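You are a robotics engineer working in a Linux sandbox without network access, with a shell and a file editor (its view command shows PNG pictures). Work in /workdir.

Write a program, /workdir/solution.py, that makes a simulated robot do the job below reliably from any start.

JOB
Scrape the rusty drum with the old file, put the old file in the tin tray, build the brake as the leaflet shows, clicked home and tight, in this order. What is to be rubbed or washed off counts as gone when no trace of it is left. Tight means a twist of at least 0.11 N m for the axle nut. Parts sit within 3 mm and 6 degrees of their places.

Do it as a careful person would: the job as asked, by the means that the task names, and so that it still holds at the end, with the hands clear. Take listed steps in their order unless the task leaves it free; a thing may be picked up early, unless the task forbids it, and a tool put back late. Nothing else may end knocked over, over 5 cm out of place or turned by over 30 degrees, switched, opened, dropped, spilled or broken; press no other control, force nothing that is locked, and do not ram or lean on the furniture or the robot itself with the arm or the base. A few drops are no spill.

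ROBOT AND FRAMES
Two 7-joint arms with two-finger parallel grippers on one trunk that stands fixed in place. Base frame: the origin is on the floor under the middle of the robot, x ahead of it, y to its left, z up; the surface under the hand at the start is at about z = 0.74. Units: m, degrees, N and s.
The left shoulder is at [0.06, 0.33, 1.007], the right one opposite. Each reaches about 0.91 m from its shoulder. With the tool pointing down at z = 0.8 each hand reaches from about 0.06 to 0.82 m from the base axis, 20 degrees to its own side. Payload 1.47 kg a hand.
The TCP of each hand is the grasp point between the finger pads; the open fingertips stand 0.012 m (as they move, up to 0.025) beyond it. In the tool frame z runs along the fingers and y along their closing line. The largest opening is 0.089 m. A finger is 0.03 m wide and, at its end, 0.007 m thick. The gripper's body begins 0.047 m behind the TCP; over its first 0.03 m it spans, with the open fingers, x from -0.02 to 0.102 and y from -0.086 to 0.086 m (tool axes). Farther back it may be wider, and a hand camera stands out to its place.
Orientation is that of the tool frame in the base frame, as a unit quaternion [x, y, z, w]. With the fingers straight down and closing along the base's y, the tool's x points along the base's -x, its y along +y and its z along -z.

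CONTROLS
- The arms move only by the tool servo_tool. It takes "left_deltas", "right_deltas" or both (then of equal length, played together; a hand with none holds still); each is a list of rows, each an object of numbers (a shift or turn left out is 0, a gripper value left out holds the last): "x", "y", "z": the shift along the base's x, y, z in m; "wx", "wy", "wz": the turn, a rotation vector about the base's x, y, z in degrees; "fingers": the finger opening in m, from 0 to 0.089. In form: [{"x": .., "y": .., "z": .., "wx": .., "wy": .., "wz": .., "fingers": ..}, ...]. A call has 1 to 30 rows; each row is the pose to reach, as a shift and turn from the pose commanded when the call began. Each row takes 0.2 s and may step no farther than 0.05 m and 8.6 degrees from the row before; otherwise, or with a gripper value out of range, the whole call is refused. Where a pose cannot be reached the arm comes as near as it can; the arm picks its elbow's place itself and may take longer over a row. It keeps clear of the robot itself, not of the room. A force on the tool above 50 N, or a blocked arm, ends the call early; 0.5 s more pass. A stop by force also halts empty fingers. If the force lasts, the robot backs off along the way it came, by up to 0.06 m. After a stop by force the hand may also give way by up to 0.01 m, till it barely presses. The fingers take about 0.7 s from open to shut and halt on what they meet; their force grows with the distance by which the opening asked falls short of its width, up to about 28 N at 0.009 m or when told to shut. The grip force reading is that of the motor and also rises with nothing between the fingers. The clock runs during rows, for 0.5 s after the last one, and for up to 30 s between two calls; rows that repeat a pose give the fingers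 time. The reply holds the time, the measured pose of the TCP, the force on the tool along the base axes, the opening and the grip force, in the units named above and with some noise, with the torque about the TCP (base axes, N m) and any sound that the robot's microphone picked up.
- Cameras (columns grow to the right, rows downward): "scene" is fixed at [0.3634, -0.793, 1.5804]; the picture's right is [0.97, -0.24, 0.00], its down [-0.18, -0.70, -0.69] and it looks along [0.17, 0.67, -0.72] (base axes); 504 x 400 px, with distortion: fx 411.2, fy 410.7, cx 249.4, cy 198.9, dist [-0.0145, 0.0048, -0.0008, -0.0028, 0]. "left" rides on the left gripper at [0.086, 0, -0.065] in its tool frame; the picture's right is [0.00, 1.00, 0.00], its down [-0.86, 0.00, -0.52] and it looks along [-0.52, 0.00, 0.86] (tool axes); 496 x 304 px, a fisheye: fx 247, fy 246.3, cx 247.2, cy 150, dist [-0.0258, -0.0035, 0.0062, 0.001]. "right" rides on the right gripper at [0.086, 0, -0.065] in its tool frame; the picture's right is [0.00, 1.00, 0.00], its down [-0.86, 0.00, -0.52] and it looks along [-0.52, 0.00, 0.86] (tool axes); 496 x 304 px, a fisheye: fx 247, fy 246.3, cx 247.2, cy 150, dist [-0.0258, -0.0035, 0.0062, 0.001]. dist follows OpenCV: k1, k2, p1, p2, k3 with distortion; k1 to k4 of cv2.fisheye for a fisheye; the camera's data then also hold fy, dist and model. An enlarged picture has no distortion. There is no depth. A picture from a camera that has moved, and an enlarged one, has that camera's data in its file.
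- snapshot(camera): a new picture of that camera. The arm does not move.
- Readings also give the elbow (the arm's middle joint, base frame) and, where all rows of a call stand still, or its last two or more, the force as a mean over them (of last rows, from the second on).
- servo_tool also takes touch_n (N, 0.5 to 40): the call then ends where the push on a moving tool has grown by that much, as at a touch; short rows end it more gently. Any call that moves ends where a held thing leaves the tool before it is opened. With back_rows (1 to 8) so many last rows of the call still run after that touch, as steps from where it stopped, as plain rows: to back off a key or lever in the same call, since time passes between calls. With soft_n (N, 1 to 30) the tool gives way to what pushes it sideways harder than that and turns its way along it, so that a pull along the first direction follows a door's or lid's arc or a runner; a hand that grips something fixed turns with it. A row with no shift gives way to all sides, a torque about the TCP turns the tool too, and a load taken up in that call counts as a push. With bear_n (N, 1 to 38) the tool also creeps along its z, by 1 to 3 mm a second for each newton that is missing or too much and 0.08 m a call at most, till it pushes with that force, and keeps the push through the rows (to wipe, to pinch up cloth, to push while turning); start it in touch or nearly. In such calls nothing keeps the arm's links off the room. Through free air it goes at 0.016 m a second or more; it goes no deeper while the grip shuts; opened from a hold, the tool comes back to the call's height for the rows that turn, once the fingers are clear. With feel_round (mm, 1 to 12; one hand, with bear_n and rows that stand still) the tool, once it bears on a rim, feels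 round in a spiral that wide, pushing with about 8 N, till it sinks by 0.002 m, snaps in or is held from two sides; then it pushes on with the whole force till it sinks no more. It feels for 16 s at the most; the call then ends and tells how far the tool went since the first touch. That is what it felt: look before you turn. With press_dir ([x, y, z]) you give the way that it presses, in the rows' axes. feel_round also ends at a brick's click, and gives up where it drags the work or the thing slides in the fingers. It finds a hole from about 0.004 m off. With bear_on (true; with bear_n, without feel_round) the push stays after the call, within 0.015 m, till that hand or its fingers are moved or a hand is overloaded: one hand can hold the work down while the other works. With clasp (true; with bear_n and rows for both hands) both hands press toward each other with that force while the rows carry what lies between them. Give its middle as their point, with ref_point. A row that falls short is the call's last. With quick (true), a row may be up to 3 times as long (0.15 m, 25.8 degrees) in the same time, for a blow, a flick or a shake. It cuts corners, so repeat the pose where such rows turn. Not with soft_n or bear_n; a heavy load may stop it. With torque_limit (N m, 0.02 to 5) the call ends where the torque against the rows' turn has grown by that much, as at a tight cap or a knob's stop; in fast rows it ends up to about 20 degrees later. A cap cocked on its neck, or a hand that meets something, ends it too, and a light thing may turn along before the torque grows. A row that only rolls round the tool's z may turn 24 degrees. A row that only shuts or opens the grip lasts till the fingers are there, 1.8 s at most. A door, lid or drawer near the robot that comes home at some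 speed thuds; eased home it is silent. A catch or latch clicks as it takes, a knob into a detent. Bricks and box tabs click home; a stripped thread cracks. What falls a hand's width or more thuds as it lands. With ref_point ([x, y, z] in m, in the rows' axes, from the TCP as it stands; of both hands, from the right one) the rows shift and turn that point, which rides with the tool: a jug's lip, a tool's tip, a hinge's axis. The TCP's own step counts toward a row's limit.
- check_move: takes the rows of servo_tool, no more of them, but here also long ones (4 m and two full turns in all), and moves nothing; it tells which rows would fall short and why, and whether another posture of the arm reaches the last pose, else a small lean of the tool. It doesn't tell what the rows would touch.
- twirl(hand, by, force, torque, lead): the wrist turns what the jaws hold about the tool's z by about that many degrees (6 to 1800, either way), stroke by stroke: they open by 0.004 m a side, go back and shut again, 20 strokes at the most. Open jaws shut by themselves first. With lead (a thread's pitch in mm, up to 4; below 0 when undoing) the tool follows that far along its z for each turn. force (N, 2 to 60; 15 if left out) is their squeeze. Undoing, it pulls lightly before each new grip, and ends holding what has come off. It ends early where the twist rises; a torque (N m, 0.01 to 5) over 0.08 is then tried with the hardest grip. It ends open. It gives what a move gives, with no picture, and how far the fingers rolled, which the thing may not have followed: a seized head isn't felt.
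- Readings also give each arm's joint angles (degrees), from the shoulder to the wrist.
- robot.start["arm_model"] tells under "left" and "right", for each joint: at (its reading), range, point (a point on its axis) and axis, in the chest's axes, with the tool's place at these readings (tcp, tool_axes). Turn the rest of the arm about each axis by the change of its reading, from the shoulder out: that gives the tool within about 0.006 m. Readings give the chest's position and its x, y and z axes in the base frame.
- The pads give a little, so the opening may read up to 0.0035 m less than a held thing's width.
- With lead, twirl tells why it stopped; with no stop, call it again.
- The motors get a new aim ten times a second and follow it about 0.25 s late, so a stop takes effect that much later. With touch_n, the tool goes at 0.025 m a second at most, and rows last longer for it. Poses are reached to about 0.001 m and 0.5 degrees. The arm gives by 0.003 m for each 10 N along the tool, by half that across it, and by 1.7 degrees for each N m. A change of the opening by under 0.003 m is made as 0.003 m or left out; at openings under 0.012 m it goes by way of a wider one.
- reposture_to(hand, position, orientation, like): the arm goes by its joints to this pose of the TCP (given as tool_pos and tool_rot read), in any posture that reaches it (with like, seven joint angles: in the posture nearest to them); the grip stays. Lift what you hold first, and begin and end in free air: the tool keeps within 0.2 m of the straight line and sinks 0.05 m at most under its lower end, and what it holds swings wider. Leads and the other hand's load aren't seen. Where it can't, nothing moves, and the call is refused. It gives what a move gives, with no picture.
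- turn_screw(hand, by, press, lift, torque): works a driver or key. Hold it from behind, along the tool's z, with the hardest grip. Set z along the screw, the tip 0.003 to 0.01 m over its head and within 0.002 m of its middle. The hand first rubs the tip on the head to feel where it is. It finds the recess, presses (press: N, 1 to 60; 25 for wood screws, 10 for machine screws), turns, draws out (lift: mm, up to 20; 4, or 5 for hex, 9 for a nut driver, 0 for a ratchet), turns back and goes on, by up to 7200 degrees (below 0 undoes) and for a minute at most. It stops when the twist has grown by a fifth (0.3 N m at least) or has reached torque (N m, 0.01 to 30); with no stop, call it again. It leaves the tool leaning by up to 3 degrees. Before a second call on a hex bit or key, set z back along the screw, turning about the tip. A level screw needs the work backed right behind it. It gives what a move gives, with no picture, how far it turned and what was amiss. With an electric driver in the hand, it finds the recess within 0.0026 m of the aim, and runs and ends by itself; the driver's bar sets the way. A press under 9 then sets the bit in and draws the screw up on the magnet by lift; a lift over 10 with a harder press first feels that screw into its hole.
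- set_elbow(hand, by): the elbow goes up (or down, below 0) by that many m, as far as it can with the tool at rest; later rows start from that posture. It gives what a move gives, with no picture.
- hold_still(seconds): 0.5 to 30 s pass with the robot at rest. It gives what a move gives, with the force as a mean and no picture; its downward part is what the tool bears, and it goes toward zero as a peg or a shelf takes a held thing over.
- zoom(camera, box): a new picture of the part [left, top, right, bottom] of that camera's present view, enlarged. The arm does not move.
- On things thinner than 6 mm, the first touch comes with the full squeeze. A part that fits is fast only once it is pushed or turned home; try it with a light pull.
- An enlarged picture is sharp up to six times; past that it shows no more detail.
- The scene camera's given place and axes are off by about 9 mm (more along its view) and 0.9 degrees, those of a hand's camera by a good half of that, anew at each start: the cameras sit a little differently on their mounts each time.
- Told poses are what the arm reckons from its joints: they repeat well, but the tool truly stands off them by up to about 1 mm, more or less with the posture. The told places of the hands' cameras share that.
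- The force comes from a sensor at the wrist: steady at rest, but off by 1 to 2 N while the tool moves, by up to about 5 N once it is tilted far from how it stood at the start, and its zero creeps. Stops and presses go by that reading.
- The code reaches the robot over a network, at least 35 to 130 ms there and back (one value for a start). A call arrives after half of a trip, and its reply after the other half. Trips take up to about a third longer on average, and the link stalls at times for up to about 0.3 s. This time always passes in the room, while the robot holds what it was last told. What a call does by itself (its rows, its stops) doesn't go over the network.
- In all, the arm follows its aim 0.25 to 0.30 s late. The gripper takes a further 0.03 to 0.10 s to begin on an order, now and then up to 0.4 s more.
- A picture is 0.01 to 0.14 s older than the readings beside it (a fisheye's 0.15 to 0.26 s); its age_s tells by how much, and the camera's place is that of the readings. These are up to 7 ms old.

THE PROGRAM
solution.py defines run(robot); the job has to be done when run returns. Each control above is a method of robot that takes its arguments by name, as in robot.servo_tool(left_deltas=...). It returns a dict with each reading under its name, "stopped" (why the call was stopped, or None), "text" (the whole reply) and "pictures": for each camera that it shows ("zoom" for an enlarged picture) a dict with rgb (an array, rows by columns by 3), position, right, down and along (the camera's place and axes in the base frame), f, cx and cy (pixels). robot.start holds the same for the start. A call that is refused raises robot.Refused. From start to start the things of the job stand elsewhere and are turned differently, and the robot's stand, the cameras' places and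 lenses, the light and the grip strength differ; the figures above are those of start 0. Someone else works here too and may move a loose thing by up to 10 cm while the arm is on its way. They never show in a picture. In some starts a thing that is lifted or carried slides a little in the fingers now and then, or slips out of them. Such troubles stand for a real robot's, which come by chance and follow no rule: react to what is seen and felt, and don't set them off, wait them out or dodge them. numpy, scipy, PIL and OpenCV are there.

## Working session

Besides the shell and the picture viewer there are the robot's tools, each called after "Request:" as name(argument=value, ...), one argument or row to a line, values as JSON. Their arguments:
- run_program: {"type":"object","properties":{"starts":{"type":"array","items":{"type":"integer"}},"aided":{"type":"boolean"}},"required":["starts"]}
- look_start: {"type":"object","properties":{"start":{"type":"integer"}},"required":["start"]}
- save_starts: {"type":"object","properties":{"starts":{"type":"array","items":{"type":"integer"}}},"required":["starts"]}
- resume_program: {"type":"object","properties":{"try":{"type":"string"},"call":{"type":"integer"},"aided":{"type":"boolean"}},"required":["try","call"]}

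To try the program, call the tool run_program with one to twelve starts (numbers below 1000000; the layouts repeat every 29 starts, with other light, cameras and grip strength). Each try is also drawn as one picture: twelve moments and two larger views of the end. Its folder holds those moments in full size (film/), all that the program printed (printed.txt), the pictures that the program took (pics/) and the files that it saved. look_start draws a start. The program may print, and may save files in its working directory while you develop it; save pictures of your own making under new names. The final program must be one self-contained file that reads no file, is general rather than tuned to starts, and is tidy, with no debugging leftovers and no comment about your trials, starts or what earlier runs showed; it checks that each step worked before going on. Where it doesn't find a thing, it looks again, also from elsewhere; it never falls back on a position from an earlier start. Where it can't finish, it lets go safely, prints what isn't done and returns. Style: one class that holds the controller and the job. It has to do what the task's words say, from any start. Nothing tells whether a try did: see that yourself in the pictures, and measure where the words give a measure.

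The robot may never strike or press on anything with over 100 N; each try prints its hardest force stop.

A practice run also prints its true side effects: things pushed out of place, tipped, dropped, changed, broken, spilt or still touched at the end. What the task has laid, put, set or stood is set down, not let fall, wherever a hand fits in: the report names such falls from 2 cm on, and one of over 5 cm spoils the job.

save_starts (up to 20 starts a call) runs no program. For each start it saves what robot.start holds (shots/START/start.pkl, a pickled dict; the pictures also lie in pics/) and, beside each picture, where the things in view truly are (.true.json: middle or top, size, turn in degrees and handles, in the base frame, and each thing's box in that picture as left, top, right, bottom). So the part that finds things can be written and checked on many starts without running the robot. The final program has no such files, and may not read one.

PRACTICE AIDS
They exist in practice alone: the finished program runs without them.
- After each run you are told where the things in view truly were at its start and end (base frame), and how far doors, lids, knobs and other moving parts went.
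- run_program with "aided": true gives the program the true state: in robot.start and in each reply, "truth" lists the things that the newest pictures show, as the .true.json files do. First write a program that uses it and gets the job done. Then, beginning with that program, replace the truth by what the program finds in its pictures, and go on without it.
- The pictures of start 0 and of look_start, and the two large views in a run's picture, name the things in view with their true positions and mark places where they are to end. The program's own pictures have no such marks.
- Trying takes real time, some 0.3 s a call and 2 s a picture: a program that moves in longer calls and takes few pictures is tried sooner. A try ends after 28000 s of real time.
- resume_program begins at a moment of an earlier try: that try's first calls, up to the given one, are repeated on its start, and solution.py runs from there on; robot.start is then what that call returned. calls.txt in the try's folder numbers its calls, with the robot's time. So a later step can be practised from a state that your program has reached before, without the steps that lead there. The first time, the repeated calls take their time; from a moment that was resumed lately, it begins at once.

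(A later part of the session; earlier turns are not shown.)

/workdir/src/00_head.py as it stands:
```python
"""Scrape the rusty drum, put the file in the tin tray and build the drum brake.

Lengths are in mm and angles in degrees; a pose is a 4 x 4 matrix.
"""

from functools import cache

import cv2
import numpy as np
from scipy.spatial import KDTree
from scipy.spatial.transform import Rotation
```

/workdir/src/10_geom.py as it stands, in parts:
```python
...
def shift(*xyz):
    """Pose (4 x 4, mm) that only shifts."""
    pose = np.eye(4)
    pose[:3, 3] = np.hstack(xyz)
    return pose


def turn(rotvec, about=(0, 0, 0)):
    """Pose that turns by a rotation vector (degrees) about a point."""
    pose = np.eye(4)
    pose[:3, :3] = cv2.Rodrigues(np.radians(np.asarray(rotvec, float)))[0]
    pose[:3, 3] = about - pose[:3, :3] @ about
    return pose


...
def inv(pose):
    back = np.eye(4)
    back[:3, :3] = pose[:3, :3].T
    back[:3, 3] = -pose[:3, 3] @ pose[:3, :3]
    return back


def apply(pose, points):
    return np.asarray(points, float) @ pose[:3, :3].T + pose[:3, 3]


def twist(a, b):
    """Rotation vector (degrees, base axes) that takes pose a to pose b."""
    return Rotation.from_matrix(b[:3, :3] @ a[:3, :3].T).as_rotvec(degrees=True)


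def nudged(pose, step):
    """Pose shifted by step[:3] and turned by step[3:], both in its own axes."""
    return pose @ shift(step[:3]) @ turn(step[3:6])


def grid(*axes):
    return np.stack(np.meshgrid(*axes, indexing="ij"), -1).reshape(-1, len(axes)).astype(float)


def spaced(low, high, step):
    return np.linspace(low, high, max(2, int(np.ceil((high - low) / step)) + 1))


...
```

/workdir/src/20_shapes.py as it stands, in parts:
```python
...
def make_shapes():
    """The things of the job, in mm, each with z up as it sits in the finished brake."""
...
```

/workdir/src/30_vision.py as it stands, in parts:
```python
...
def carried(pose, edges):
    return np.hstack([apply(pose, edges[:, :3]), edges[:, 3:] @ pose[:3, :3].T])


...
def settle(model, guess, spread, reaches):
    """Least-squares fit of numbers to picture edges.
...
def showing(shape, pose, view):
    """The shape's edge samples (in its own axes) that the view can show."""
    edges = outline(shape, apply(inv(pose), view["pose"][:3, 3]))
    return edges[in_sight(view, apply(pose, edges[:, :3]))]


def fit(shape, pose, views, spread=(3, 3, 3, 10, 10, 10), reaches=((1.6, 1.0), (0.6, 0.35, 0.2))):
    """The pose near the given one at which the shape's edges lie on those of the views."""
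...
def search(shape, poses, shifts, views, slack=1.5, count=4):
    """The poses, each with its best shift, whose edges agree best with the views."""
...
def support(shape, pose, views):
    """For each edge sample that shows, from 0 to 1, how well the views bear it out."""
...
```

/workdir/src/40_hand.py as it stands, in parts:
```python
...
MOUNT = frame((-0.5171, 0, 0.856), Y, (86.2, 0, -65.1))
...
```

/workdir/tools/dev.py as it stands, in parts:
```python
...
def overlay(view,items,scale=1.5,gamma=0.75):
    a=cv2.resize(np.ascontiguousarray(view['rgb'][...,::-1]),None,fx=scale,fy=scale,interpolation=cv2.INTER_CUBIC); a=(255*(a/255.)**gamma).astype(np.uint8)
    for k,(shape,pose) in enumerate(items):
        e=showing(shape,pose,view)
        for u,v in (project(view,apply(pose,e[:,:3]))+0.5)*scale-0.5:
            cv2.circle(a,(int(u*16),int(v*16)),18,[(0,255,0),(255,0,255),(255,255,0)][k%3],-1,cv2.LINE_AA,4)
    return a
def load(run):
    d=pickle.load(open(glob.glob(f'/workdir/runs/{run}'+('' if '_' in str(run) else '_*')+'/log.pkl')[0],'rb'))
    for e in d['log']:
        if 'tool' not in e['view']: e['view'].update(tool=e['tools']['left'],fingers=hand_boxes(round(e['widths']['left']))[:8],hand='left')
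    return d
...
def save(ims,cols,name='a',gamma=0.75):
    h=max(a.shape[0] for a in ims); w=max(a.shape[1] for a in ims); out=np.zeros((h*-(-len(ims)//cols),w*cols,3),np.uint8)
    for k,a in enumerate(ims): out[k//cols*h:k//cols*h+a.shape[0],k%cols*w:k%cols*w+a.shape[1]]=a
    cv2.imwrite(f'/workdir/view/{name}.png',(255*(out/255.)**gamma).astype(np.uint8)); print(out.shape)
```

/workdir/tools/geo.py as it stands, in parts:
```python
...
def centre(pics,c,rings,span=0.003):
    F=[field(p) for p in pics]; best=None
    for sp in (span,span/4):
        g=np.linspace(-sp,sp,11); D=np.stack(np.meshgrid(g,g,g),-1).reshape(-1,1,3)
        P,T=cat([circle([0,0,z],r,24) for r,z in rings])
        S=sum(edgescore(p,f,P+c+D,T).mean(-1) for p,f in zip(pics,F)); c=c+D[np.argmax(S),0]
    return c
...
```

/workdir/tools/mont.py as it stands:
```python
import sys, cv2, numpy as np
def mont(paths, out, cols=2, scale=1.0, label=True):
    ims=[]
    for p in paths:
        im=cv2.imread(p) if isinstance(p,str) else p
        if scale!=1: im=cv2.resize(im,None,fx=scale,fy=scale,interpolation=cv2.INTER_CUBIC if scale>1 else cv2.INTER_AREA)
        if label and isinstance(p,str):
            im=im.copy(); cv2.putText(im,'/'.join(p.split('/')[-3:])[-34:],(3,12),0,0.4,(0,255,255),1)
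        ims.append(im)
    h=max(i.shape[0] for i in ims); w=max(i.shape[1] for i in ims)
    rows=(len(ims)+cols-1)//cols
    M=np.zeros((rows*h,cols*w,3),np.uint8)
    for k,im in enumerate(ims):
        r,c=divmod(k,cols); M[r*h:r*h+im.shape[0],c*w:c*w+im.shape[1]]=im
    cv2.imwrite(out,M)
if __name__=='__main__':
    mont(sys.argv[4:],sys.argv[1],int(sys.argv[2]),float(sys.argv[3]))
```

View /workdir/view/a.png

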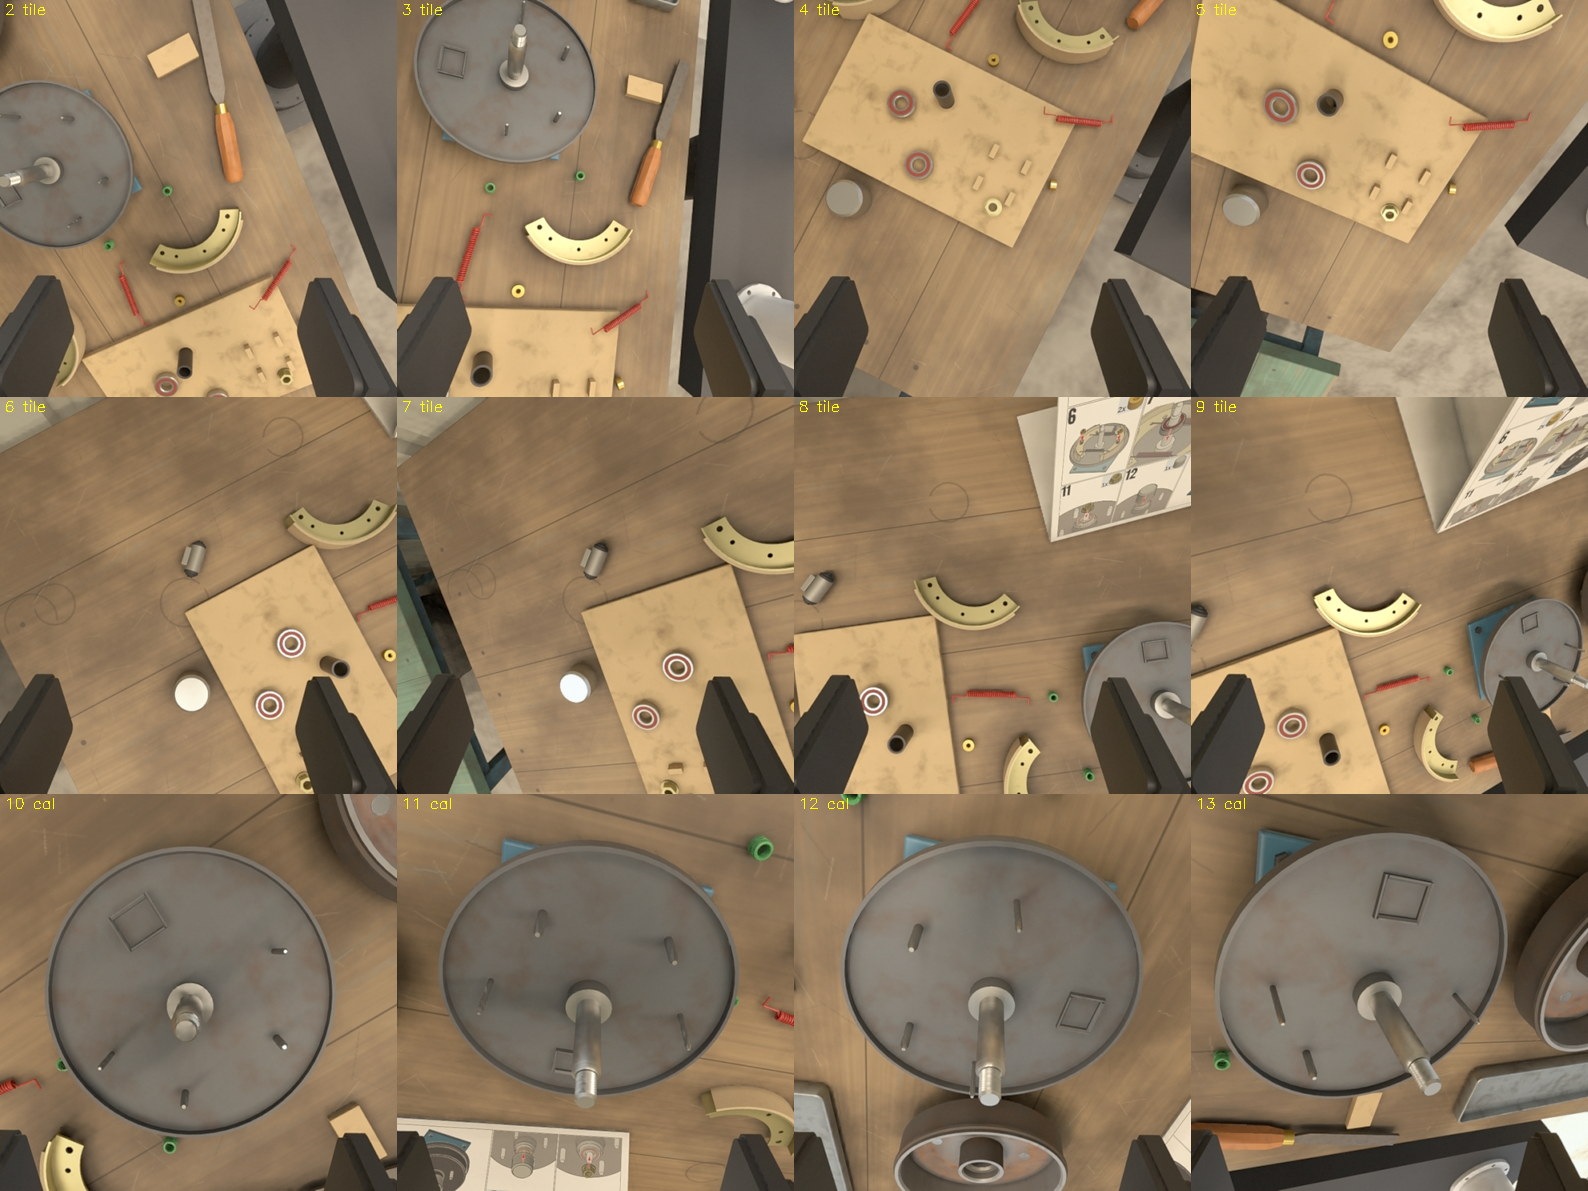

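Request:
run_program(
  starts=[0,1,2,3,4,5,7,8,10],
  aided=true,
)

```text
start 0: the program ran to its end; ended at 197 s after 176 calls; force stops 0; side effects: none; picture: runs/028_start0/film.png
truly, at the start (base frame, m): old file middle [0.381, 0.027, 0.752], turned 93.0 degrees; rusty drum middle [0.646, -0.298, 0.776], turned -160.0 degrees; tray top [0.452, -0.317, 0.744], turned -91.0 degrees; new brake shoe middle [0.519, 0.121, 0.755], turned 91.0 degrees; hold-down spring middle [0.382, 0.384, 0.747], turned 152.0 degrees; wheel bearing middle [0.719, 0.141, 0.746], turned -75.0 degrees; new brake shoe middle [0.864, 0.411, 0.755], turned -9.0 degrees; wheel bearing middle [0.748, 0.273, 0.758], turned 2.0 degrees; bearing spacer middle [0.554, 0.305, 0.772], turned 59.0 degrees; wheel cylinder middle [0.383, 0.226, 0.751], turned -105.0 degrees; return spring middle [0.625, 0.371, 0.757], turned 177.0 degrees; spring retainer middle [0.818, 0.184, 0.744], turned 71.0 degrees; return spring middle [0.607, 0.473, 0.751], turned 124.0 degrees; axle nut middle [0.701, 0.071, 0.746], turned 26.0 degrees; grease cap middle [0.541, 0.197, 0.764], turned 92.0 degrees; tin tray middle [0.452, -0.317, 0.75], turned -91.0 degrees
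truly, at the end (base frame, m): old file middle [0.381, 0.027, 0.752], turned 93.0 degrees; rusty drum middle [0.646, -0.298, 0.776], turned -160.0 degrees; tray top [0.452, -0.317, 0.744], turned -91.0 degrees; new brake shoe middle [0.519, 0.121, 0.755], turned 91.0 degrees; hold-down spring middle [0.382, 0.384, 0.747], turned 152.0 degrees; wheel bearing middle [0.719, 0.141, 0.746], turned -75.0 degrees; new brake shoe middle [0.864, 0.411, 0.755], turned -9.0 degrees; hold-down spring middle [0.814, 0.239, 0.747], turned 120.0 degrees; wheel bearing middle [0.748, 0.273, 0.758], turned 2.0 degrees; bearing spacer middle [0.554, 0.305, 0.772], turned 59.0 degrees; wheel cylinder middle [0.383, 0.226, 0.751], turned -105.0 degrees; return spring middle [0.625, 0.371, 0.757], turned 177.0 degrees; spring retainer middle [0.818, 0.184, 0.744], turned 71.0 degrees; return spring middle [0.607, 0.473, 0.751], turned 124.0 degrees; axle nut middle [0.701, 0.071, 0.746], turned 26.0 degrees; grease cap middle [0.587, 0.182, 0.758], turned 8.0 degrees
plate [610. -60. 740.]
14 parts
time 197.2

start 1: the program ran to its end; ended at 208 s after 167 calls; force stops 0; side effects: none; picture: runs/028_start1/film.png
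truly, at the start (base frame, m): old file middle [0.397, 0.05, 0.752], turned -84.0 degrees; rusty drum middle [0.701, -0.163, 0.776], turned 14.0 degrees; tray top [0.458, -0.284, 0.744], turned -110.0 degrees; new brake shoe middle [0.519, 0.182, 0.755], turned 82.0 degrees; hold-down spring middle [0.41, 0.524, 0.747], turned 24.0 degrees; wheel bearing middle [0.837, 0.438, 0.746], turned 131.0 degrees; new brake shoe middle [0.753, 0.195, 0.755], turned 2.0 degrees; wheel bearing middle [0.573, 0.439, 0.758], turned -156.0 degrees; bearing spacer middle [0.724, 0.412, 0.772], turned 139.0 degrees; wheel cylinder middle [0.687, 0.3, 0.753], turned 21.0 degrees; return spring middle [0.546, 0.382, 0.757], turned 180.0 degrees; spring retainer middle [0.459, 0.39, 0.756], turned 99.0 degrees; return spring middle [0.37, 0.352, 0.745], turned -31.0 degrees; spring retainer middle [0.359, 0.453, 0.744], turned 177.0 degrees; axle nut middle [0.812, 0.32, 0.746], turned -47.0 degrees; grease cap middle [0.643, 0.588, 0.758], turned -93.0 degrees
truly, at the end (base frame, m): old file middle [0.397, 0.05, 0.752], turned -84.0 degrees; rusty drum middle [0.701, -0.163, 0.776], turned 14.0 degrees; tray top [0.458, -0.284, 0.744], turned -110.0 degrees; new brake shoe middle [0.519, 0.182, 0.755], turned 82.0 degrees; hold-down spring middle [0.41, 0.524, 0.747], turned 24.0 degrees; wheel bearing middle [0.837, 0.438, 0.746], turned 131.0 degrees; new brake shoe middle [0.753, 0.195, 0.755], turned 2.0 degrees; wheel bearing middle [0.573, 0.439, 0.758], turned -156.0 degrees; bearing spacer middle [0.724, 0.412, 0.772], turned 139.0 degrees; wheel cylinder middle [0.687, 0.3, 0.753], turned 21.0 degrees; return spring middle [0.546, 0.382, 0.757], turned 180.0 degrees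; spring retainer middle [0.459, 0.39, 0.756], turned 99.0 degrees; return spring middle [0.37, 0.352, 0.745], turned -31.0 degrees; spring retainer middle [0.359, 0.453, 0.744], turned 177.0 degrees; axle nut middle [0.812, 0.32, 0.746], turned -47.0 degrees; grease cap middle [0.643, 0.588, 0.758], turned -93.0 degrees
plate [602.  36. 740.]
14 parts
time 208.2

start 2: the program ran to its end; ended at 207 s after 165 calls; force stops 0; side effects: none; picture: runs/028_start2/film.png
truly, at the start (base frame, m): old file middle [0.319, -0.046, 0.752], turned 90.0 degrees; rusty drum middle [0.642, -0.411, 0.776], turned 126.0 degrees; tray top [0.414, -0.415, 0.744], turned -79.0 degrees; new brake shoe middle [0.341, 0.178, 0.755], turned -158.0 degrees; wheel bearing middle [0.836, 0.368, 0.746], turned -113.0 degrees; new brake shoe middle [0.615, 0.116, 0.755], turned -134.0 degrees; wheel bearing middle [0.468, 0.238, 0.758], turned -169.0 degrees; bearing spacer middle [0.477, 0.346, 0.772], turned -134.0 degrees; wheel cylinder middle [0.656, 0.352, 0.763], turned 2.0 degrees; return spring middle [0.463, 0.102, 0.745], turned -136.0 degrees; spring retainer middle [0.408, 0.446, 0.744], turned 113.0 degrees; return spring middle [0.34, 0.397, 0.745], turned -118.0 degrees; spring retainer middle [0.743, 0.096, 0.744], turned 94.0 degrees; axle nut middle [0.585, 0.319, 0.758], turned -44.0 degrees; grease cap middle [0.503, 0.462, 0.758], turned -14.0 degrees
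truly, at the end (base frame, m): old file middle [0.319, -0.046, 0.752], turned 90.0 degrees; rusty drum middle [0.642, -0.411, 0.776], turned 126.0 degrees; tray top [0.414, -0.415, 0.744], turned -79.0 degrees; new brake shoe middle [0.341, 0.178, 0.755], turned -158.0 degrees; wheel bearing middle [0.836, 0.368, 0.746], turned -113.0 degrees; new brake shoe middle [0.615, 0.116, 0.755], turned -134.0 degrees; hold-down spring middle [0.623, 0.241, 0.759], turned 128.0 degrees; wheel bearing middle [0.468, 0.238, 0.758], turned -169.0 degrees; bearing spacer middle [0.477, 0.346, 0.772], turned -134.0 degrees; wheel cylinder middle [0.656, 0.352, 0.763], turned 2.0 degrees; return spring middle [0.463, 0.102, 0.745], turned -136.0 degrees; spring retainer middle [0.408, 0.446, 0.744], turned 113.0 degrees; return spring middle [0.34, 0.397, 0.745], turned -118.0 degrees; spring retainer middle [0.743, 0.096, 0.744], turned 94.0 degrees; axle nut middle [0.585, 0.319, 0.758], turned -44.0 degrees; grease cap middle [0.553, 0.485, 0.758], turned -15.0 degrees
plate [554. -60. 740.]
14 parts
time 207.2

start 3: the program ran to its end; ended at 195 s after 167 calls; force stops 0; side effects: none; picture: runs/028_start3/film.png
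truly, at the start (base frame, m): old file middle [0.419, -0.082, 0.752], turned -91.0 degrees; rusty drum middle [0.641, -0.351, 0.776], turned -70.0 degrees; tray top [0.396, -0.396, 0.744], turned -86.0 degrees; new brake shoe middle [0.53, 0.115, 0.755], turned 101.0 degrees; hold-down spring middle [0.699, 0.461, 0.747], turned 116.0 degrees; wheel bearing middle [0.545, 0.471, 0.746], turned 101.0 degrees; new brake shoe middle [0.711, 0.093, 0.755], turned 90.0 degrees; wheel bearing middle [0.762, 0.014, 0.746], turned -173.0 degrees; bearing spacer middle [0.65, 0.309, 0.772], turned -116.0 degrees; wheel cylinder middle [0.549, 0.281, 0.763], turned -135.0 degrees; return spring middle [0.381, 0.233, 0.745], turned 48.0 degrees; spring retainer middle [0.629, 0.474, 0.744], turned 156.0 degrees; return spring middle [0.688, 0.378, 0.757], turned -3.0 degrees; spring retainer middle [0.605, 0.227, 0.756], turned -26.0 degrees; axle nut middle [0.507, 0.207, 0.746], turned 14.0 degrees; grease cap middle [0.684, 0.243, 0.77], turned -84.0 degrees
truly, at the end (base frame, m): old file middle [0.419, -0.082, 0.752], turned -91.0 degrees; rusty drum middle [0.641, -0.351, 0.776], turned -70.0 degrees; tray top [0.396, -0.396, 0.744], turned -86.0 degrees; new brake shoe middle [0.53, 0.115, 0.755], turned 101.0 degrees; hold-down spring middle [0.699, 0.461, 0.747], turned 116.0 degrees; wheel bearing middle [0.545, 0.471, 0.746], turned 101.0 degrees; new brake shoe middle [0.711, 0.093, 0.755], turned 90.0 degrees; wheel bearing middle [0.762, 0.014, 0.746], turned -173.0 degrees; bearing spacer middle [0.65, 0.309, 0.772], turned -116.0 degrees; wheel cylinder middle [0.549, 0.281, 0.763], turned -135.0 degrees; return spring middle [0.381, 0.233, 0.745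], turned 48.0 degrees; spring retainer middle [0.629, 0.474, 0.744], turned 156.0 degrees; return spring middle [0.688, 0.378, 0.757], turned -3.0 degrees; spring retainer middle [0.605, 0.227, 0.756], turned -26.0 degrees; axle nut middle [0.507, 0.207, 0.746], turned 14.0 degrees; grease cap middle [0.684, 0.243, 0.77], turned -84.0 degrees
plate [606. -68. 740.]
14 parts
time 194.6

start 4: the program ran to its end; ended at 217 s after 169 calls; force stops 0; side effects: none; picture: runs/028_start4/film.png
truly, at the start (base frame, m): old file middle [0.299, -0.056, 0.752], turned -86.0 degrees; rusty drum middle [0.566, -0.349, 0.776], turned -39.0 degrees; tray top [0.338, -0.362, 0.744], turned -97.0 degrees; new brake shoe middle [0.449, 0.078, 0.755], turned 111.0 degrees; hold-down spring middle [0.248, 0.203, 0.747], turned 60.0 degrees; wheel bearing middle [0.588, 0.478, 0.746], turned 87.0 degrees; new brake shoe middle [0.627, 0.101, 0.755], turned -84.0 degrees; hold-down spring middle [0.708, 0.174, 0.747], turned 0.0 degrees; wheel bearing middle [0.503, 0.503, 0.746], turned 147.0 degrees; bearing spacer middle [0.713, 0.353, 0.76], turned 148.0 degrees; wheel cylinder middle [0.696, 0.241, 0.751], turned -87.0 degrees; return spring middle [0.458, 0.334, 0.757], turned 172.0 degrees; spring retainer middle [0.36, 0.279, 0.756], turned -34.0 degrees; return spring middle [0.277, 0.366, 0.751], turned -18.0 degrees; spring retainer middle [0.335, 0.507, 0.744], turned -49.0 degrees; axle nut middle [0.307, 0.129, 0.746], turned -93.0 degrees
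truly, at the end (base frame, m): old file middle [0.299, -0.056, 0.752], turned -86.0 degrees; rusty drum middle [0.566, -0.349, 0.776], turned -39.0 degrees; tray top [0.338, -0.362, 0.744], turned -97.0 degrees; new brake shoe middle [0.449, 0.078, 0.755], turned 111.0 degrees; hold-down spring middle [0.248, 0.203, 0.747], turned 60.0 degrees; wheel bearing middle [0.588, 0.478, 0.746], turned 87.0 degrees; new brake shoe middle [0.627, 0.101, 0.755], turned -84.0 degrees; hold-down spring middle [0.708, 0.174, 0.747], turned 0.0 degrees; wheel bearing middle [0.503, 0.503, 0.746], turned 147.0 degrees; bearing spacer middle [0.713, 0.353, 0.76], turned 148.0 degrees; wheel cylinder middle [0.696, 0.241, 0.751], turned -87.0 degrees; return spring middle [0.458, 0.334, 0.757], turned 172.0 degrees; spring retainer middle [0.36, 0.279, 0.756], turned -34.0 degrees; return spring middle [0.277, 0.366, 0.751], turned -18.0 degrees; spring retainer middle [0.335, 0.507, 0.744], turned -49.0 degrees; axle nut middle [0.307, 0.129, 0.746], turned -93.0 degrees
plate [510. -60. 740.]
13 parts
time 217.3

start 5: the program ran to its end; ended at 204 s after 166 calls; force stops 0; side effects: none; picture: runs/028_start5/film.png
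truly, at the start (base frame, m): old file middle [0.412, -0.131, 0.752], turned -81.0 degrees; rusty drum middle [0.644, -0.377, 0.776], turned -20.0 degrees; tray top [0.411, -0.459, 0.744], turned -97.0 degrees; new brake shoe middle [0.402, 0.119, 0.755], turned -146.0 degrees; hold-down spring middle [0.785, 0.366, 0.747], turned 120.0 degrees; wheel bearing middle [0.642, 0.478, 0.746], turned 153.0 degrees; new brake shoe middle [0.755, 0.016, 0.755], turned -154.0 degrees; hold-down spring middle [0.575, 0.407, 0.747], turned 118.0 degrees; wheel bearing middle [0.637, 0.336, 0.758], turned 167.0 degrees; bearing spacer middle [0.424, 0.279, 0.772], turned -117.0 degrees; wheel cylinder middle [0.603, 0.252, 0.763], turned -58.0 degrees; return spring middle [0.704, 0.206, 0.757], turned 13.0 degrees; spring retainer middle [0.368, 0.263, 0.744], turned -23.0 degrees; return spring middle [0.75, 0.278, 0.757], turned 179.0 degrees; spring retainer middle [0.48, 0.276, 0.756], turned -111.0 degrees; axle nut middle [0.695, 0.353, 0.758], turned 180.0 degrees
truly, at the end (base frame, m): old file middle [0.412, -0.131, 0.752], turned -81.0 degrees; rusty drum middle [0.644, -0.377, 0.776], turned -20.0 degrees; tray top [0.411, -0.459, 0.744], turned -97.0 degrees; new brake shoe middle [0.402, 0.119, 0.755], turned -146.0 degrees; hold-down spring middle [0.785, 0.366, 0.747], turned 120.0 degrees; wheel bearing middle [0.642, 0.478, 0.746], turned 153.0 degrees; new brake shoe middle [0.755, 0.016, 0.755], turned -154.0 degrees; hold-down spring middle [0.575, 0.407, 0.747], turned 118.0 degrees; wheel bearing middle [0.637, 0.336, 0.758], turned 167.0 degrees; bearing spacer middle [0.424, 0.279, 0.772], turned -117.0 degrees; wheel cylinder middle [0.603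, 0.252, 0.763], turned -58.0 degrees; return spring middle [0.704, 0.206, 0.757], turned 13.0 degrees; spring retainer middle [0.368, 0.263, 0.744], turned -23.0 degrees; return spring middle [0.75, 0.278, 0.757], turned 179.0 degrees; spring retainer middle [0.48, 0.276, 0.756], turned -111.0 degrees; axle nut middle [0.695, 0.353, 0.758], turned 180.0 degrees
plate [ 606. -112.  740.]
13 parts
time 203.7

start 7: the program ran to its end; ended at 203 s after 168 calls; force stops 0; side effects: none; picture: runs/028_start7/film.png
truly, at the start (base frame, m): old file middle [0.379, 0.069, 0.752], turned -123.0 degrees; rusty drum middle [0.577, -0.276, 0.776], turned 117.0 degrees; tray top [0.378, -0.242, 0.744], turned -89.0 degrees; new brake shoe middle [0.438, 0.268, 0.755], turned 84.0 degrees; hold-down spring middle [0.53, 0.426, 0.759], turned 177.0 degrees; wheel bearing middle [0.564, 0.499, 0.758], turned -9.0 degrees; new brake shoe middle [0.695, 0.122, 0.755], turned 12.0 degrees; wheel bearing middle [0.82, 0.437, 0.746], turned -174.0 degrees; bearing spacer middle [0.546, 0.164, 0.76], turned -89.0 degrees; wheel cylinder middle [0.325, 0.499, 0.751], turned -77.0 degrees; return spring middle [0.351, 0.388, 0.749], turned 93.0 degrees; spring retainer middle [0.63, 0.382, 0.756], turned 149.0 degrees; return spring middle [0.413, 0.511, 0.757], turned 110.0 degrees; spring retainer middle [0.325, 0.238, 0.744], turned 89.0 degrees; axle nut middle [0.653, 0.54, 0.752], turned -100.0 degrees; grease cap middle [0.57, 0.333, 0.77], turned 109.0 degrees
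truly, at the end (base frame, m): old file middle [0.379, 0.069, 0.752], turned -123.0 degrees; rusty drum middle [0.577, -0.276, 0.776], turned 117.0 degrees; tray top [0.378, -0.242, 0.744], turned -89.0 degrees; new brake shoe middle [0.438, 0.268, 0.755], turned 84.0 degrees; wheel bearing middle [0.564, 0.499, 0.758], turned -9.0 degrees; new brake shoe middle [0.695, 0.122, 0.755], turned 12.0 degrees; wheel bearing middle [0.82, 0.437, 0.746], turned -174.0 degrees; bearing spacer middle [0.546, 0.164, 0.76], turned -89.0 degrees; wheel cylinder middle [0.325, 0.499, 0.751], turned -77.0 degrees; return spring middle [0.351, 0.388, 0.749], turned 93.0 degrees; spring retainer middle [0.63, 0.382, 0.756], turned 149.0 degrees; return spring middle [0.413, 0.511, 0.757], turned 110.0 degrees; spring retainer middle [0.325, 0.238, 0.744], turned 89.0 degrees; axle nut middle [0.653, 0.54, 0.752], turned -100.0 degrees; grease cap middle [0.57, 0.333, 0.77], turned 109.0 degrees; tin tray middle [0.378, -0.242, 0.75], turned -89.0 degrees
plate [554.  40. 740.]
14 parts
time 202.9

start 8: the program ran to its end; ended at 198 s after 165 calls; force stops 0; side effects: none; picture: runs/028_start8/film.png
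truly, at the start (base frame, m): old file middle [0.452, 0.112, 0.753], turned 95.0 degrees; rusty drum middle [0.597, -0.321, 0.776], turned 99.0 degrees; tray top [0.409, -0.368, 0.744], turned -93.0 degrees; new brake shoe middle [0.575, 0.124, 0.755], turned 37.0 degrees; hold-down spring middle [0.528, 0.305, 0.759], turned 91.0 degrees; wheel bearing middle [0.729, 0.375, 0.758], turned -112.0 degrees; new brake shoe middle [0.747, 0.155, 0.755], turned 62.0 degrees; hold-down spring middle [0.355, 0.315, 0.747], turned -97.0 degrees; wheel bearing middle [0.727, 0.032, 0.746], turned -45.0 degrees; bearing spacer middle [0.499, 0.45, 0.76], turned 4.0 degrees; wheel cylinder middle [0.642, 0.308, 0.763], turned -48.0 degrees; return spring middle [0.458, 0.345, 0.764], turned -90.0 degrees; spring retainer middle [0.383, 0.373, 0.744], turned 55.0 degrees; return spring middle [0.807, 0.311, 0.745], turned 77.0 degrees; spring retainer middle [0.693, 0.481, 0.744], turned 101.0 degrees; axle nut middle [0.381, 0.262, 0.746], turned -133.0 degrees
truly, at the end (base frame, m): old file middle [0.452, 0.112, 0.753], turned 95.0 degrees; rusty drum middle [0.597, -0.321, 0.776], turned 99.0 degrees; tray top [0.409, -0.368, 0.744], turned -93.0 degrees; new brake shoe middle [0.575, 0.124, 0.755], turned 37.0 degrees; hold-down spring middle [0.528, 0.305, 0.759], turned 91.0 degrees; wheel bearing middle [0.729, 0.375, 0.758], turned -112.0 degrees; new brake shoe middle [0.747, 0.155, 0.755], turned 62.0 degrees; hold-down spring middle [0.355, 0.315, 0.747], turned -97.0 degrees; wheel bearing middle [0.727, 0.032, 0.746], turned -45.0 degrees; bearing spacer middle [0.499, 0.45, 0.76], turned 4.0 degrees; wheel cylinder middle [0.642, 0.308, 0.763], turned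 -48.0 degrees; return spring middle [0.458, 0.345, 0.764], turned -90.0 degrees; spring retainer middle [0.383, 0.373, 0.744], turned 55.0 degrees; return spring middle [0.807, 0.311, 0.745], turned 77.0 degrees; spring retainer middle [0.693, 0.481, 0.744], turned 101.0 degrees; axle nut middle [0.381, 0.262, 0.746], turned -133.0 degrees
plate [602. -60. 740.]
13 parts
time 198.3

start 10: the program ran to its end; ended at 194 s after 158 calls; force stops 0; side effects: none; picture: runs/028_start10/film.png
truly, at the start (base frame, m): old file middle [0.349, 0.007, 0.752], turned 77.0 degrees; rusty drum middle [0.616, -0.425, 0.776], turned -3.0 degrees; tray top [0.399, -0.485, 0.744], turned -93.0 degrees; new brake shoe middle [0.534, 0.102, 0.755], turned 87.0 degrees; hold-down spring middle [0.45, 0.395, 0.747], turned -34.0 degrees; wheel bearing middle [0.587, 0.475, 0.746], turned -157.0 degrees; new brake shoe middle [0.696, 0.061, 0.755], turned -27.0 degrees; hold-down spring middle [0.36, 0.365, 0.747], turned 12.0 degrees; wheel bearing middle [0.611, 0.332, 0.758], turned -87.0 degrees; bearing spacer middle [0.431, 0.28, 0.772], turned 80.0 degrees; wheel cylinder middle [0.615, 0.257, 0.763], turned -101.0 degrees; return spring middle [0.516, 0.397, 0.756], turned -82.0 degrees; spring retainer middle [0.415, 0.136, 0.744], turned 162.0 degrees; return spring middle [0.519, 0.239, 0.757], turned 154.0 degrees; spring retainer middle [0.828, 0.234, 0.744], turned -125.0 degrees; axle nut middle [0.308, 0.3, 0.746], turned -5.0 degrees
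truly, at the end (base frame, m): old file middle [0.349, 0.007, 0.752], turned 77.0 degrees; rusty drum middle [0.616, -0.425, 0.776], turned -3.0 degrees; tray top [0.399, -0.485, 0.744], turned -93.0 degrees; new brake shoe middle [0.534, 0.102, 0.755], turned 87.0 degrees; hold-down spring middle [0.45, 0.395, 0.747], turned -34.0 degrees; wheel bearing middle [0.587, 0.475, 0.746], turned -157.0 degrees; new brake shoe middle [0.696, 0.061, 0.755], turned -27.0 degrees; hold-down spring middle [0.36, 0.365, 0.747], turned 12.0 degrees; wheel bearing middle [0.611, 0.332, 0.758], turned -87.0 degrees; bearing spacer middle [0.431, 0.28, 0.772], turned 80.0 degrees; wheel cylinder middle [0.615, 0.257, 0.763], turned -101.0 degrees; return spring middle [0.516, 0.397, 0.756], turned -82.0 degrees; spring retainer middle [0.415, 0.136, 0.744], turned 162.0 degrees; return spring middle [0.519, 0.239, 0.757], turned 154.0 degrees; spring retainer middle [0.828, 0.234, 0.744], turned -125.0 degrees; axle nut middle [0.308, 0.3, 0.746], turned -5.0 degrees
plate [ 570. -112.  740.]
13 parts
time 194.2
```

```bash
cd /workdir; ls runs | tail -14 | tr '\n' ' '
cat >> src/30_vision.py <<'EOF'


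def hand_eye(shape, pose, views, mount):
    """The camera's true mount and the shape's pose, from one hand's views of it from several sides."""
    seen = []
    for view in views:
        (near,) = search(shape, [pose], grid(spaced(-16, 16, 1.5), spaced(-16, 16, 1.5), (-6, -3, 0, 3, 6)), [view], 2.5, 1)
        turned = search(shape, [near @ turn(a * Z) for a in range(-20, 21)], np.zeros((1, 3)), [view], 2, 1)
        seen.append(apply(inv(view["pose"]) @ fit(shape, turned[0], [view], (5, 5, 5, 1.5, 1.5, 2)), shape["edges"][:, :3]))

    def posed(numbers):
        return [dict(view, pose=view["tool"] @ nudged(mount, numbers)) for view in views], nudged(pose, numbers[6:])

    def misses(numbers):
        looks, own = posed(numbers)
        return np.concatenate([apply(inv(view["pose"]) @ own, shape["edges"][:, :3]) - points
                               for view, points in zip(looks, seen)]).ravel()

    numbers = least_squares(misses, np.zeros(12), loss="soft_l1", f_scale=0.5).x
    edges = [showing(shape, posed(numbers)[1], view) for view in posed(numbers)[0]]

    def model(numbers):
        looks, own = posed(numbers)
        return [(view, carried(own, shown)) for view, shown in zip(looks, edges)]

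    numbers = settle(model, numbers, [3, 3, 3, 1, 1, 1] * 2, (1.0, 0.7, 0.5, 0.35))
    return nudged(mount, numbers), nudged(pose, numbers[6:])
EOF
sed -i 's/^from scipy.spatial import KDTree/from scipy.optimize import least_squares\nfrom scipy.spatial import KDTree/' src/00_head.py
cat >> tools/dev.py <<'EOF'
DATA={6:'027_start6',9:'027_start9',**{s:'028_start%d'%s for s in (0,1,2,3,4,5,7,8,10)}}
KIND={'axle nut':'nut','bearing spacer':'spacer','grease cap':'cap','hold-down spring':'coil','new brake shoe':'shoe','return spring':'spring','spring retainer':'retainer','wheel bearing':'bearing','wheel cylinder':'cylinder','old file':'file','rusty drum':'drum','tin tray':'tray'}
def data(s):
    "logged views of a data run with calibrated cameras"
    d=load(DATA[s]); cal=pickle.load(open('/workdir/cal.pkl','rb'))[s]
    for e in d['log']:
        v=e['view']; h=v['hand']; v['tool']=shift(cal['left'][1][:3,3]-cal[h][1][:3,3])@v['tool']; v['pose']=v['tool']@cal[h][0]
    d['plate']=cal['left'][1]; d['table']=d['plate'][2,3]-60; d['of']=lambda tag,h=None:[e['view'] for e in d['log'] if e['tag']==tag and h in(None,e['view']['hand'])]
    return d
EOF
cat > m20.py <<'EOF'
exec(open('tools/dev.py').read())
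S=make_shapes(); out={}
for s,r in sorted(DATA.items()):
    d=load(r); out[s]={}
    for h in('left','right'):
        t0=time.time(); E=[e for e in d['log'] if e['tag']=='cal' and e['view']['hand']==h]; vs=[e['view'] for e in E]
        m,p=hand_eye(S['plate'],shift(E[0]['centre']-20*Z),vs,MOUNT); out[s][h]=m,p
        for v in vs: v['pose']=v['tool']@m
        D=inv(MOUNT)@m
        print(s,h[0],D[:3,3].round(1),twist(np.eye(4),D),p[:3,3].round(1),twist(np.eye(4),p),[round(float(support(S['plate'],p,[v]).mean()),2) for v in vs],'%.1fs'%(time.time()-t0))
pickle.dump(out,open('cal.pkl','wb'))
EOF
python3 m20.py
```

```text
024_start0 025_start0 026_start0 027_start6 027_start9 028_start0 028_start1 028_start10 028_start2 028_start3 028_start4 028_start5 028_start7 028_start8 0 l [ 0.3 -4.  -2.2] [-0.793  -0.262   0.4829] [614.  -60.6 798.7] [-0.0642 -0.1382  0.0433] [0.85, 0.83, 0.77, 0.81] 1.6s
0 r [2.5 4.1 3.6] [-0.1931  0.037   0.2229] [613.1 -60.3 799.1] [-0.0244 -0.0311 -0.0705] [0.91, 0.86, 0.85, 0.85] 1.6s
1 l [ 3.6  1.4 13.8] [-0.2216 -0.5468  0.0948] [612.3  39.6 798.3] [ 0.0858 -0.0333 -0.5178] [0.9, 0.84, 0.84, 0.83] 1.5s
1 r [ 2.4  7.3 -5.6] [-0.2135  0.0068  0.3341] [612.9  38.6 800.7] [-0.0229  0.0606 -0.2518] [0.87, 0.87, 0.8, 0.87] 1.6s
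2 l [ 1.1 -1.1  0.6] [-0.6633  0.5136  0.0255] [561.9 -59.6 798.9] [ 0.1587 -0.0397 -0.2092] [0.88, 0.79, 0.81, 0.81] 1.6s
2 r [-4.2  1.9 -5.6] [ 0.1863 -0.174  -0.077 ] [562.4 -59.  798.2] [-0.0053  0.0156  0.211 ] [0.87, 0.85, 0.84, 0.86] 1.5s
3 l [ 5.8 -3.8  8.6] [-0.0402  0.2005  0.2198] [613.9 -60.4 799.1] [-0.0931 -0.2239 -0.4683] [0.84, 0.85, 0.86, 0.84] 1.6s
3 r [-2.  -1.8  5. ] [-0.6264  0.6086 -0.0993] [613.1 -60.1 798.8] [ 0.0672 -0.009   0.3969] [0.85, 0.85, 0.72, 0.87] 1.6s
4 l [-0.2 -1.4 -0.6] [-0.1782  0.2347 -0.0312] [513.  -59.5 799. ] [0.078  0.0348 0.2678] [0.85, 0.85, 0.83, 0.87] 1.5s
4 r [ 0.3 -0.1  8.7] [ 0.2165 -0.0839 -0.034 ] [513.  -60.2 799.4] [-0.0012 -0.0186  0.2141] [0.86, 0.86, 0.82, 0.83] 1.5s
5 l [-1.1  3.1  0.9] [-0.1346  0.3795 -0.0544] [ 613.3 -110.1  799. ] [-0.037  -0.0833  0.0337] [0.89, 0.78, 0.8, 0.86] 1.6s
5 r [ 4.6 -2.9  3.2] [ 0.2285 -0.3276  0.3484] [ 613.2 -110.2  798.1] [-0.0589  0.0174  0.133 ] [0.83, 0.84, 0.74, 0.71] 1.6s
6 l [ 5.2 -3.  -4.8] [ 0.1508 -0.1984 -0.3466] [513.2  40.1 798.4] [-0.0354 -0.0494 -0.1778] [0.85, 0.84, 0.88, 0.8] 1.6s
6 r [ 2.9 -1.1 -3. ] [-0.2317 -0.48    0.0277] [512.9  40.1 798.7] [-0.0836 -0.0708  0.1932] [0.86, 0.82, 0.65, 0.84] 1.5s
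7 l [ 4.3  1.  -5.3] [ 0.3636  0.0196 -0.2861] [562.4  39.1 800. ] [-0.0922 -0.0067 -0.0818] [0.91, 0.87, 0.85, 0.85] 1.6s
7 r [-4.8 -0.7 -5.3] [-0.456  -0.1853  0.6983] [562.4  40.1 799.1] [ 0.0779  0.1393 -0.4445] [0.86, 0.79, 0.81, 0.74] 1.6s
8 l [ 2.9 -0.1 -0.8] [-0.5433  0.364  -0.5835] [612.9 -60.2 798.9] [-0.025   0.0323  0.1833] [0.9, 0.87, 0.82, 0.85] 1.6s
8 r [-1.   2.4  3.3] [-0.4534 -0.0618  0.0452] [613.  -60.6 798.3] [-0.1236 -0.0609  0.3688] [0.89, 0.81, 0.83, 0.54] 1.5s
9 l [-5.5  0.2  3. ] [-0.3967  0.4236 -0.7672] [662.5  90.7 795.3] [-0.306  -0.0327  1.195 ] [0.33, 0.8, 0.79, 0.31] 1.6s
9 r [-3.4 -1.9 -3.3] [ 0.2128  0.5755 -0.23  ] [663.3  89.6 797.9] [-0.1235 -0.0377  0.2079] [0.9, 0.84, 0.85, 0.87] 1.6s
10 l [-1.9 -7.2  6.6] [ 0.1615 -0.0627 -0.0837] [ 562.8 -110.6  795.8] [-0.1169  0.1336 -0.2591] [0.61, 0.64, 0.65, 0.6] 1.6s
10 r [-1.4  0.9 -2.9] [-0.433   0.8631  0.5283] [ 563.2 -110.7  798.5] [-0.1005 -0.0664 -0.0683] [0.91, 0.74, 0.81, 0.88] 1.6s
```

```bash
cd /workdir; cat > m21.py <<'EOF'
exec(open('tools/dev.py').read())
S=make_shapes(); ims=[]
for s,i in ((10,0),(10,2),(9,0),(1,1),(1,2),(3,3)):
    d=data(s); v=d['of']('cal','left')[i]; ims.append(overlay(v,[(S['plate'],d['plate'])],1.1,1))
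save(ims,3)
EOF
python3 m21.py
```

```text
(1092, 1638, 3)
```

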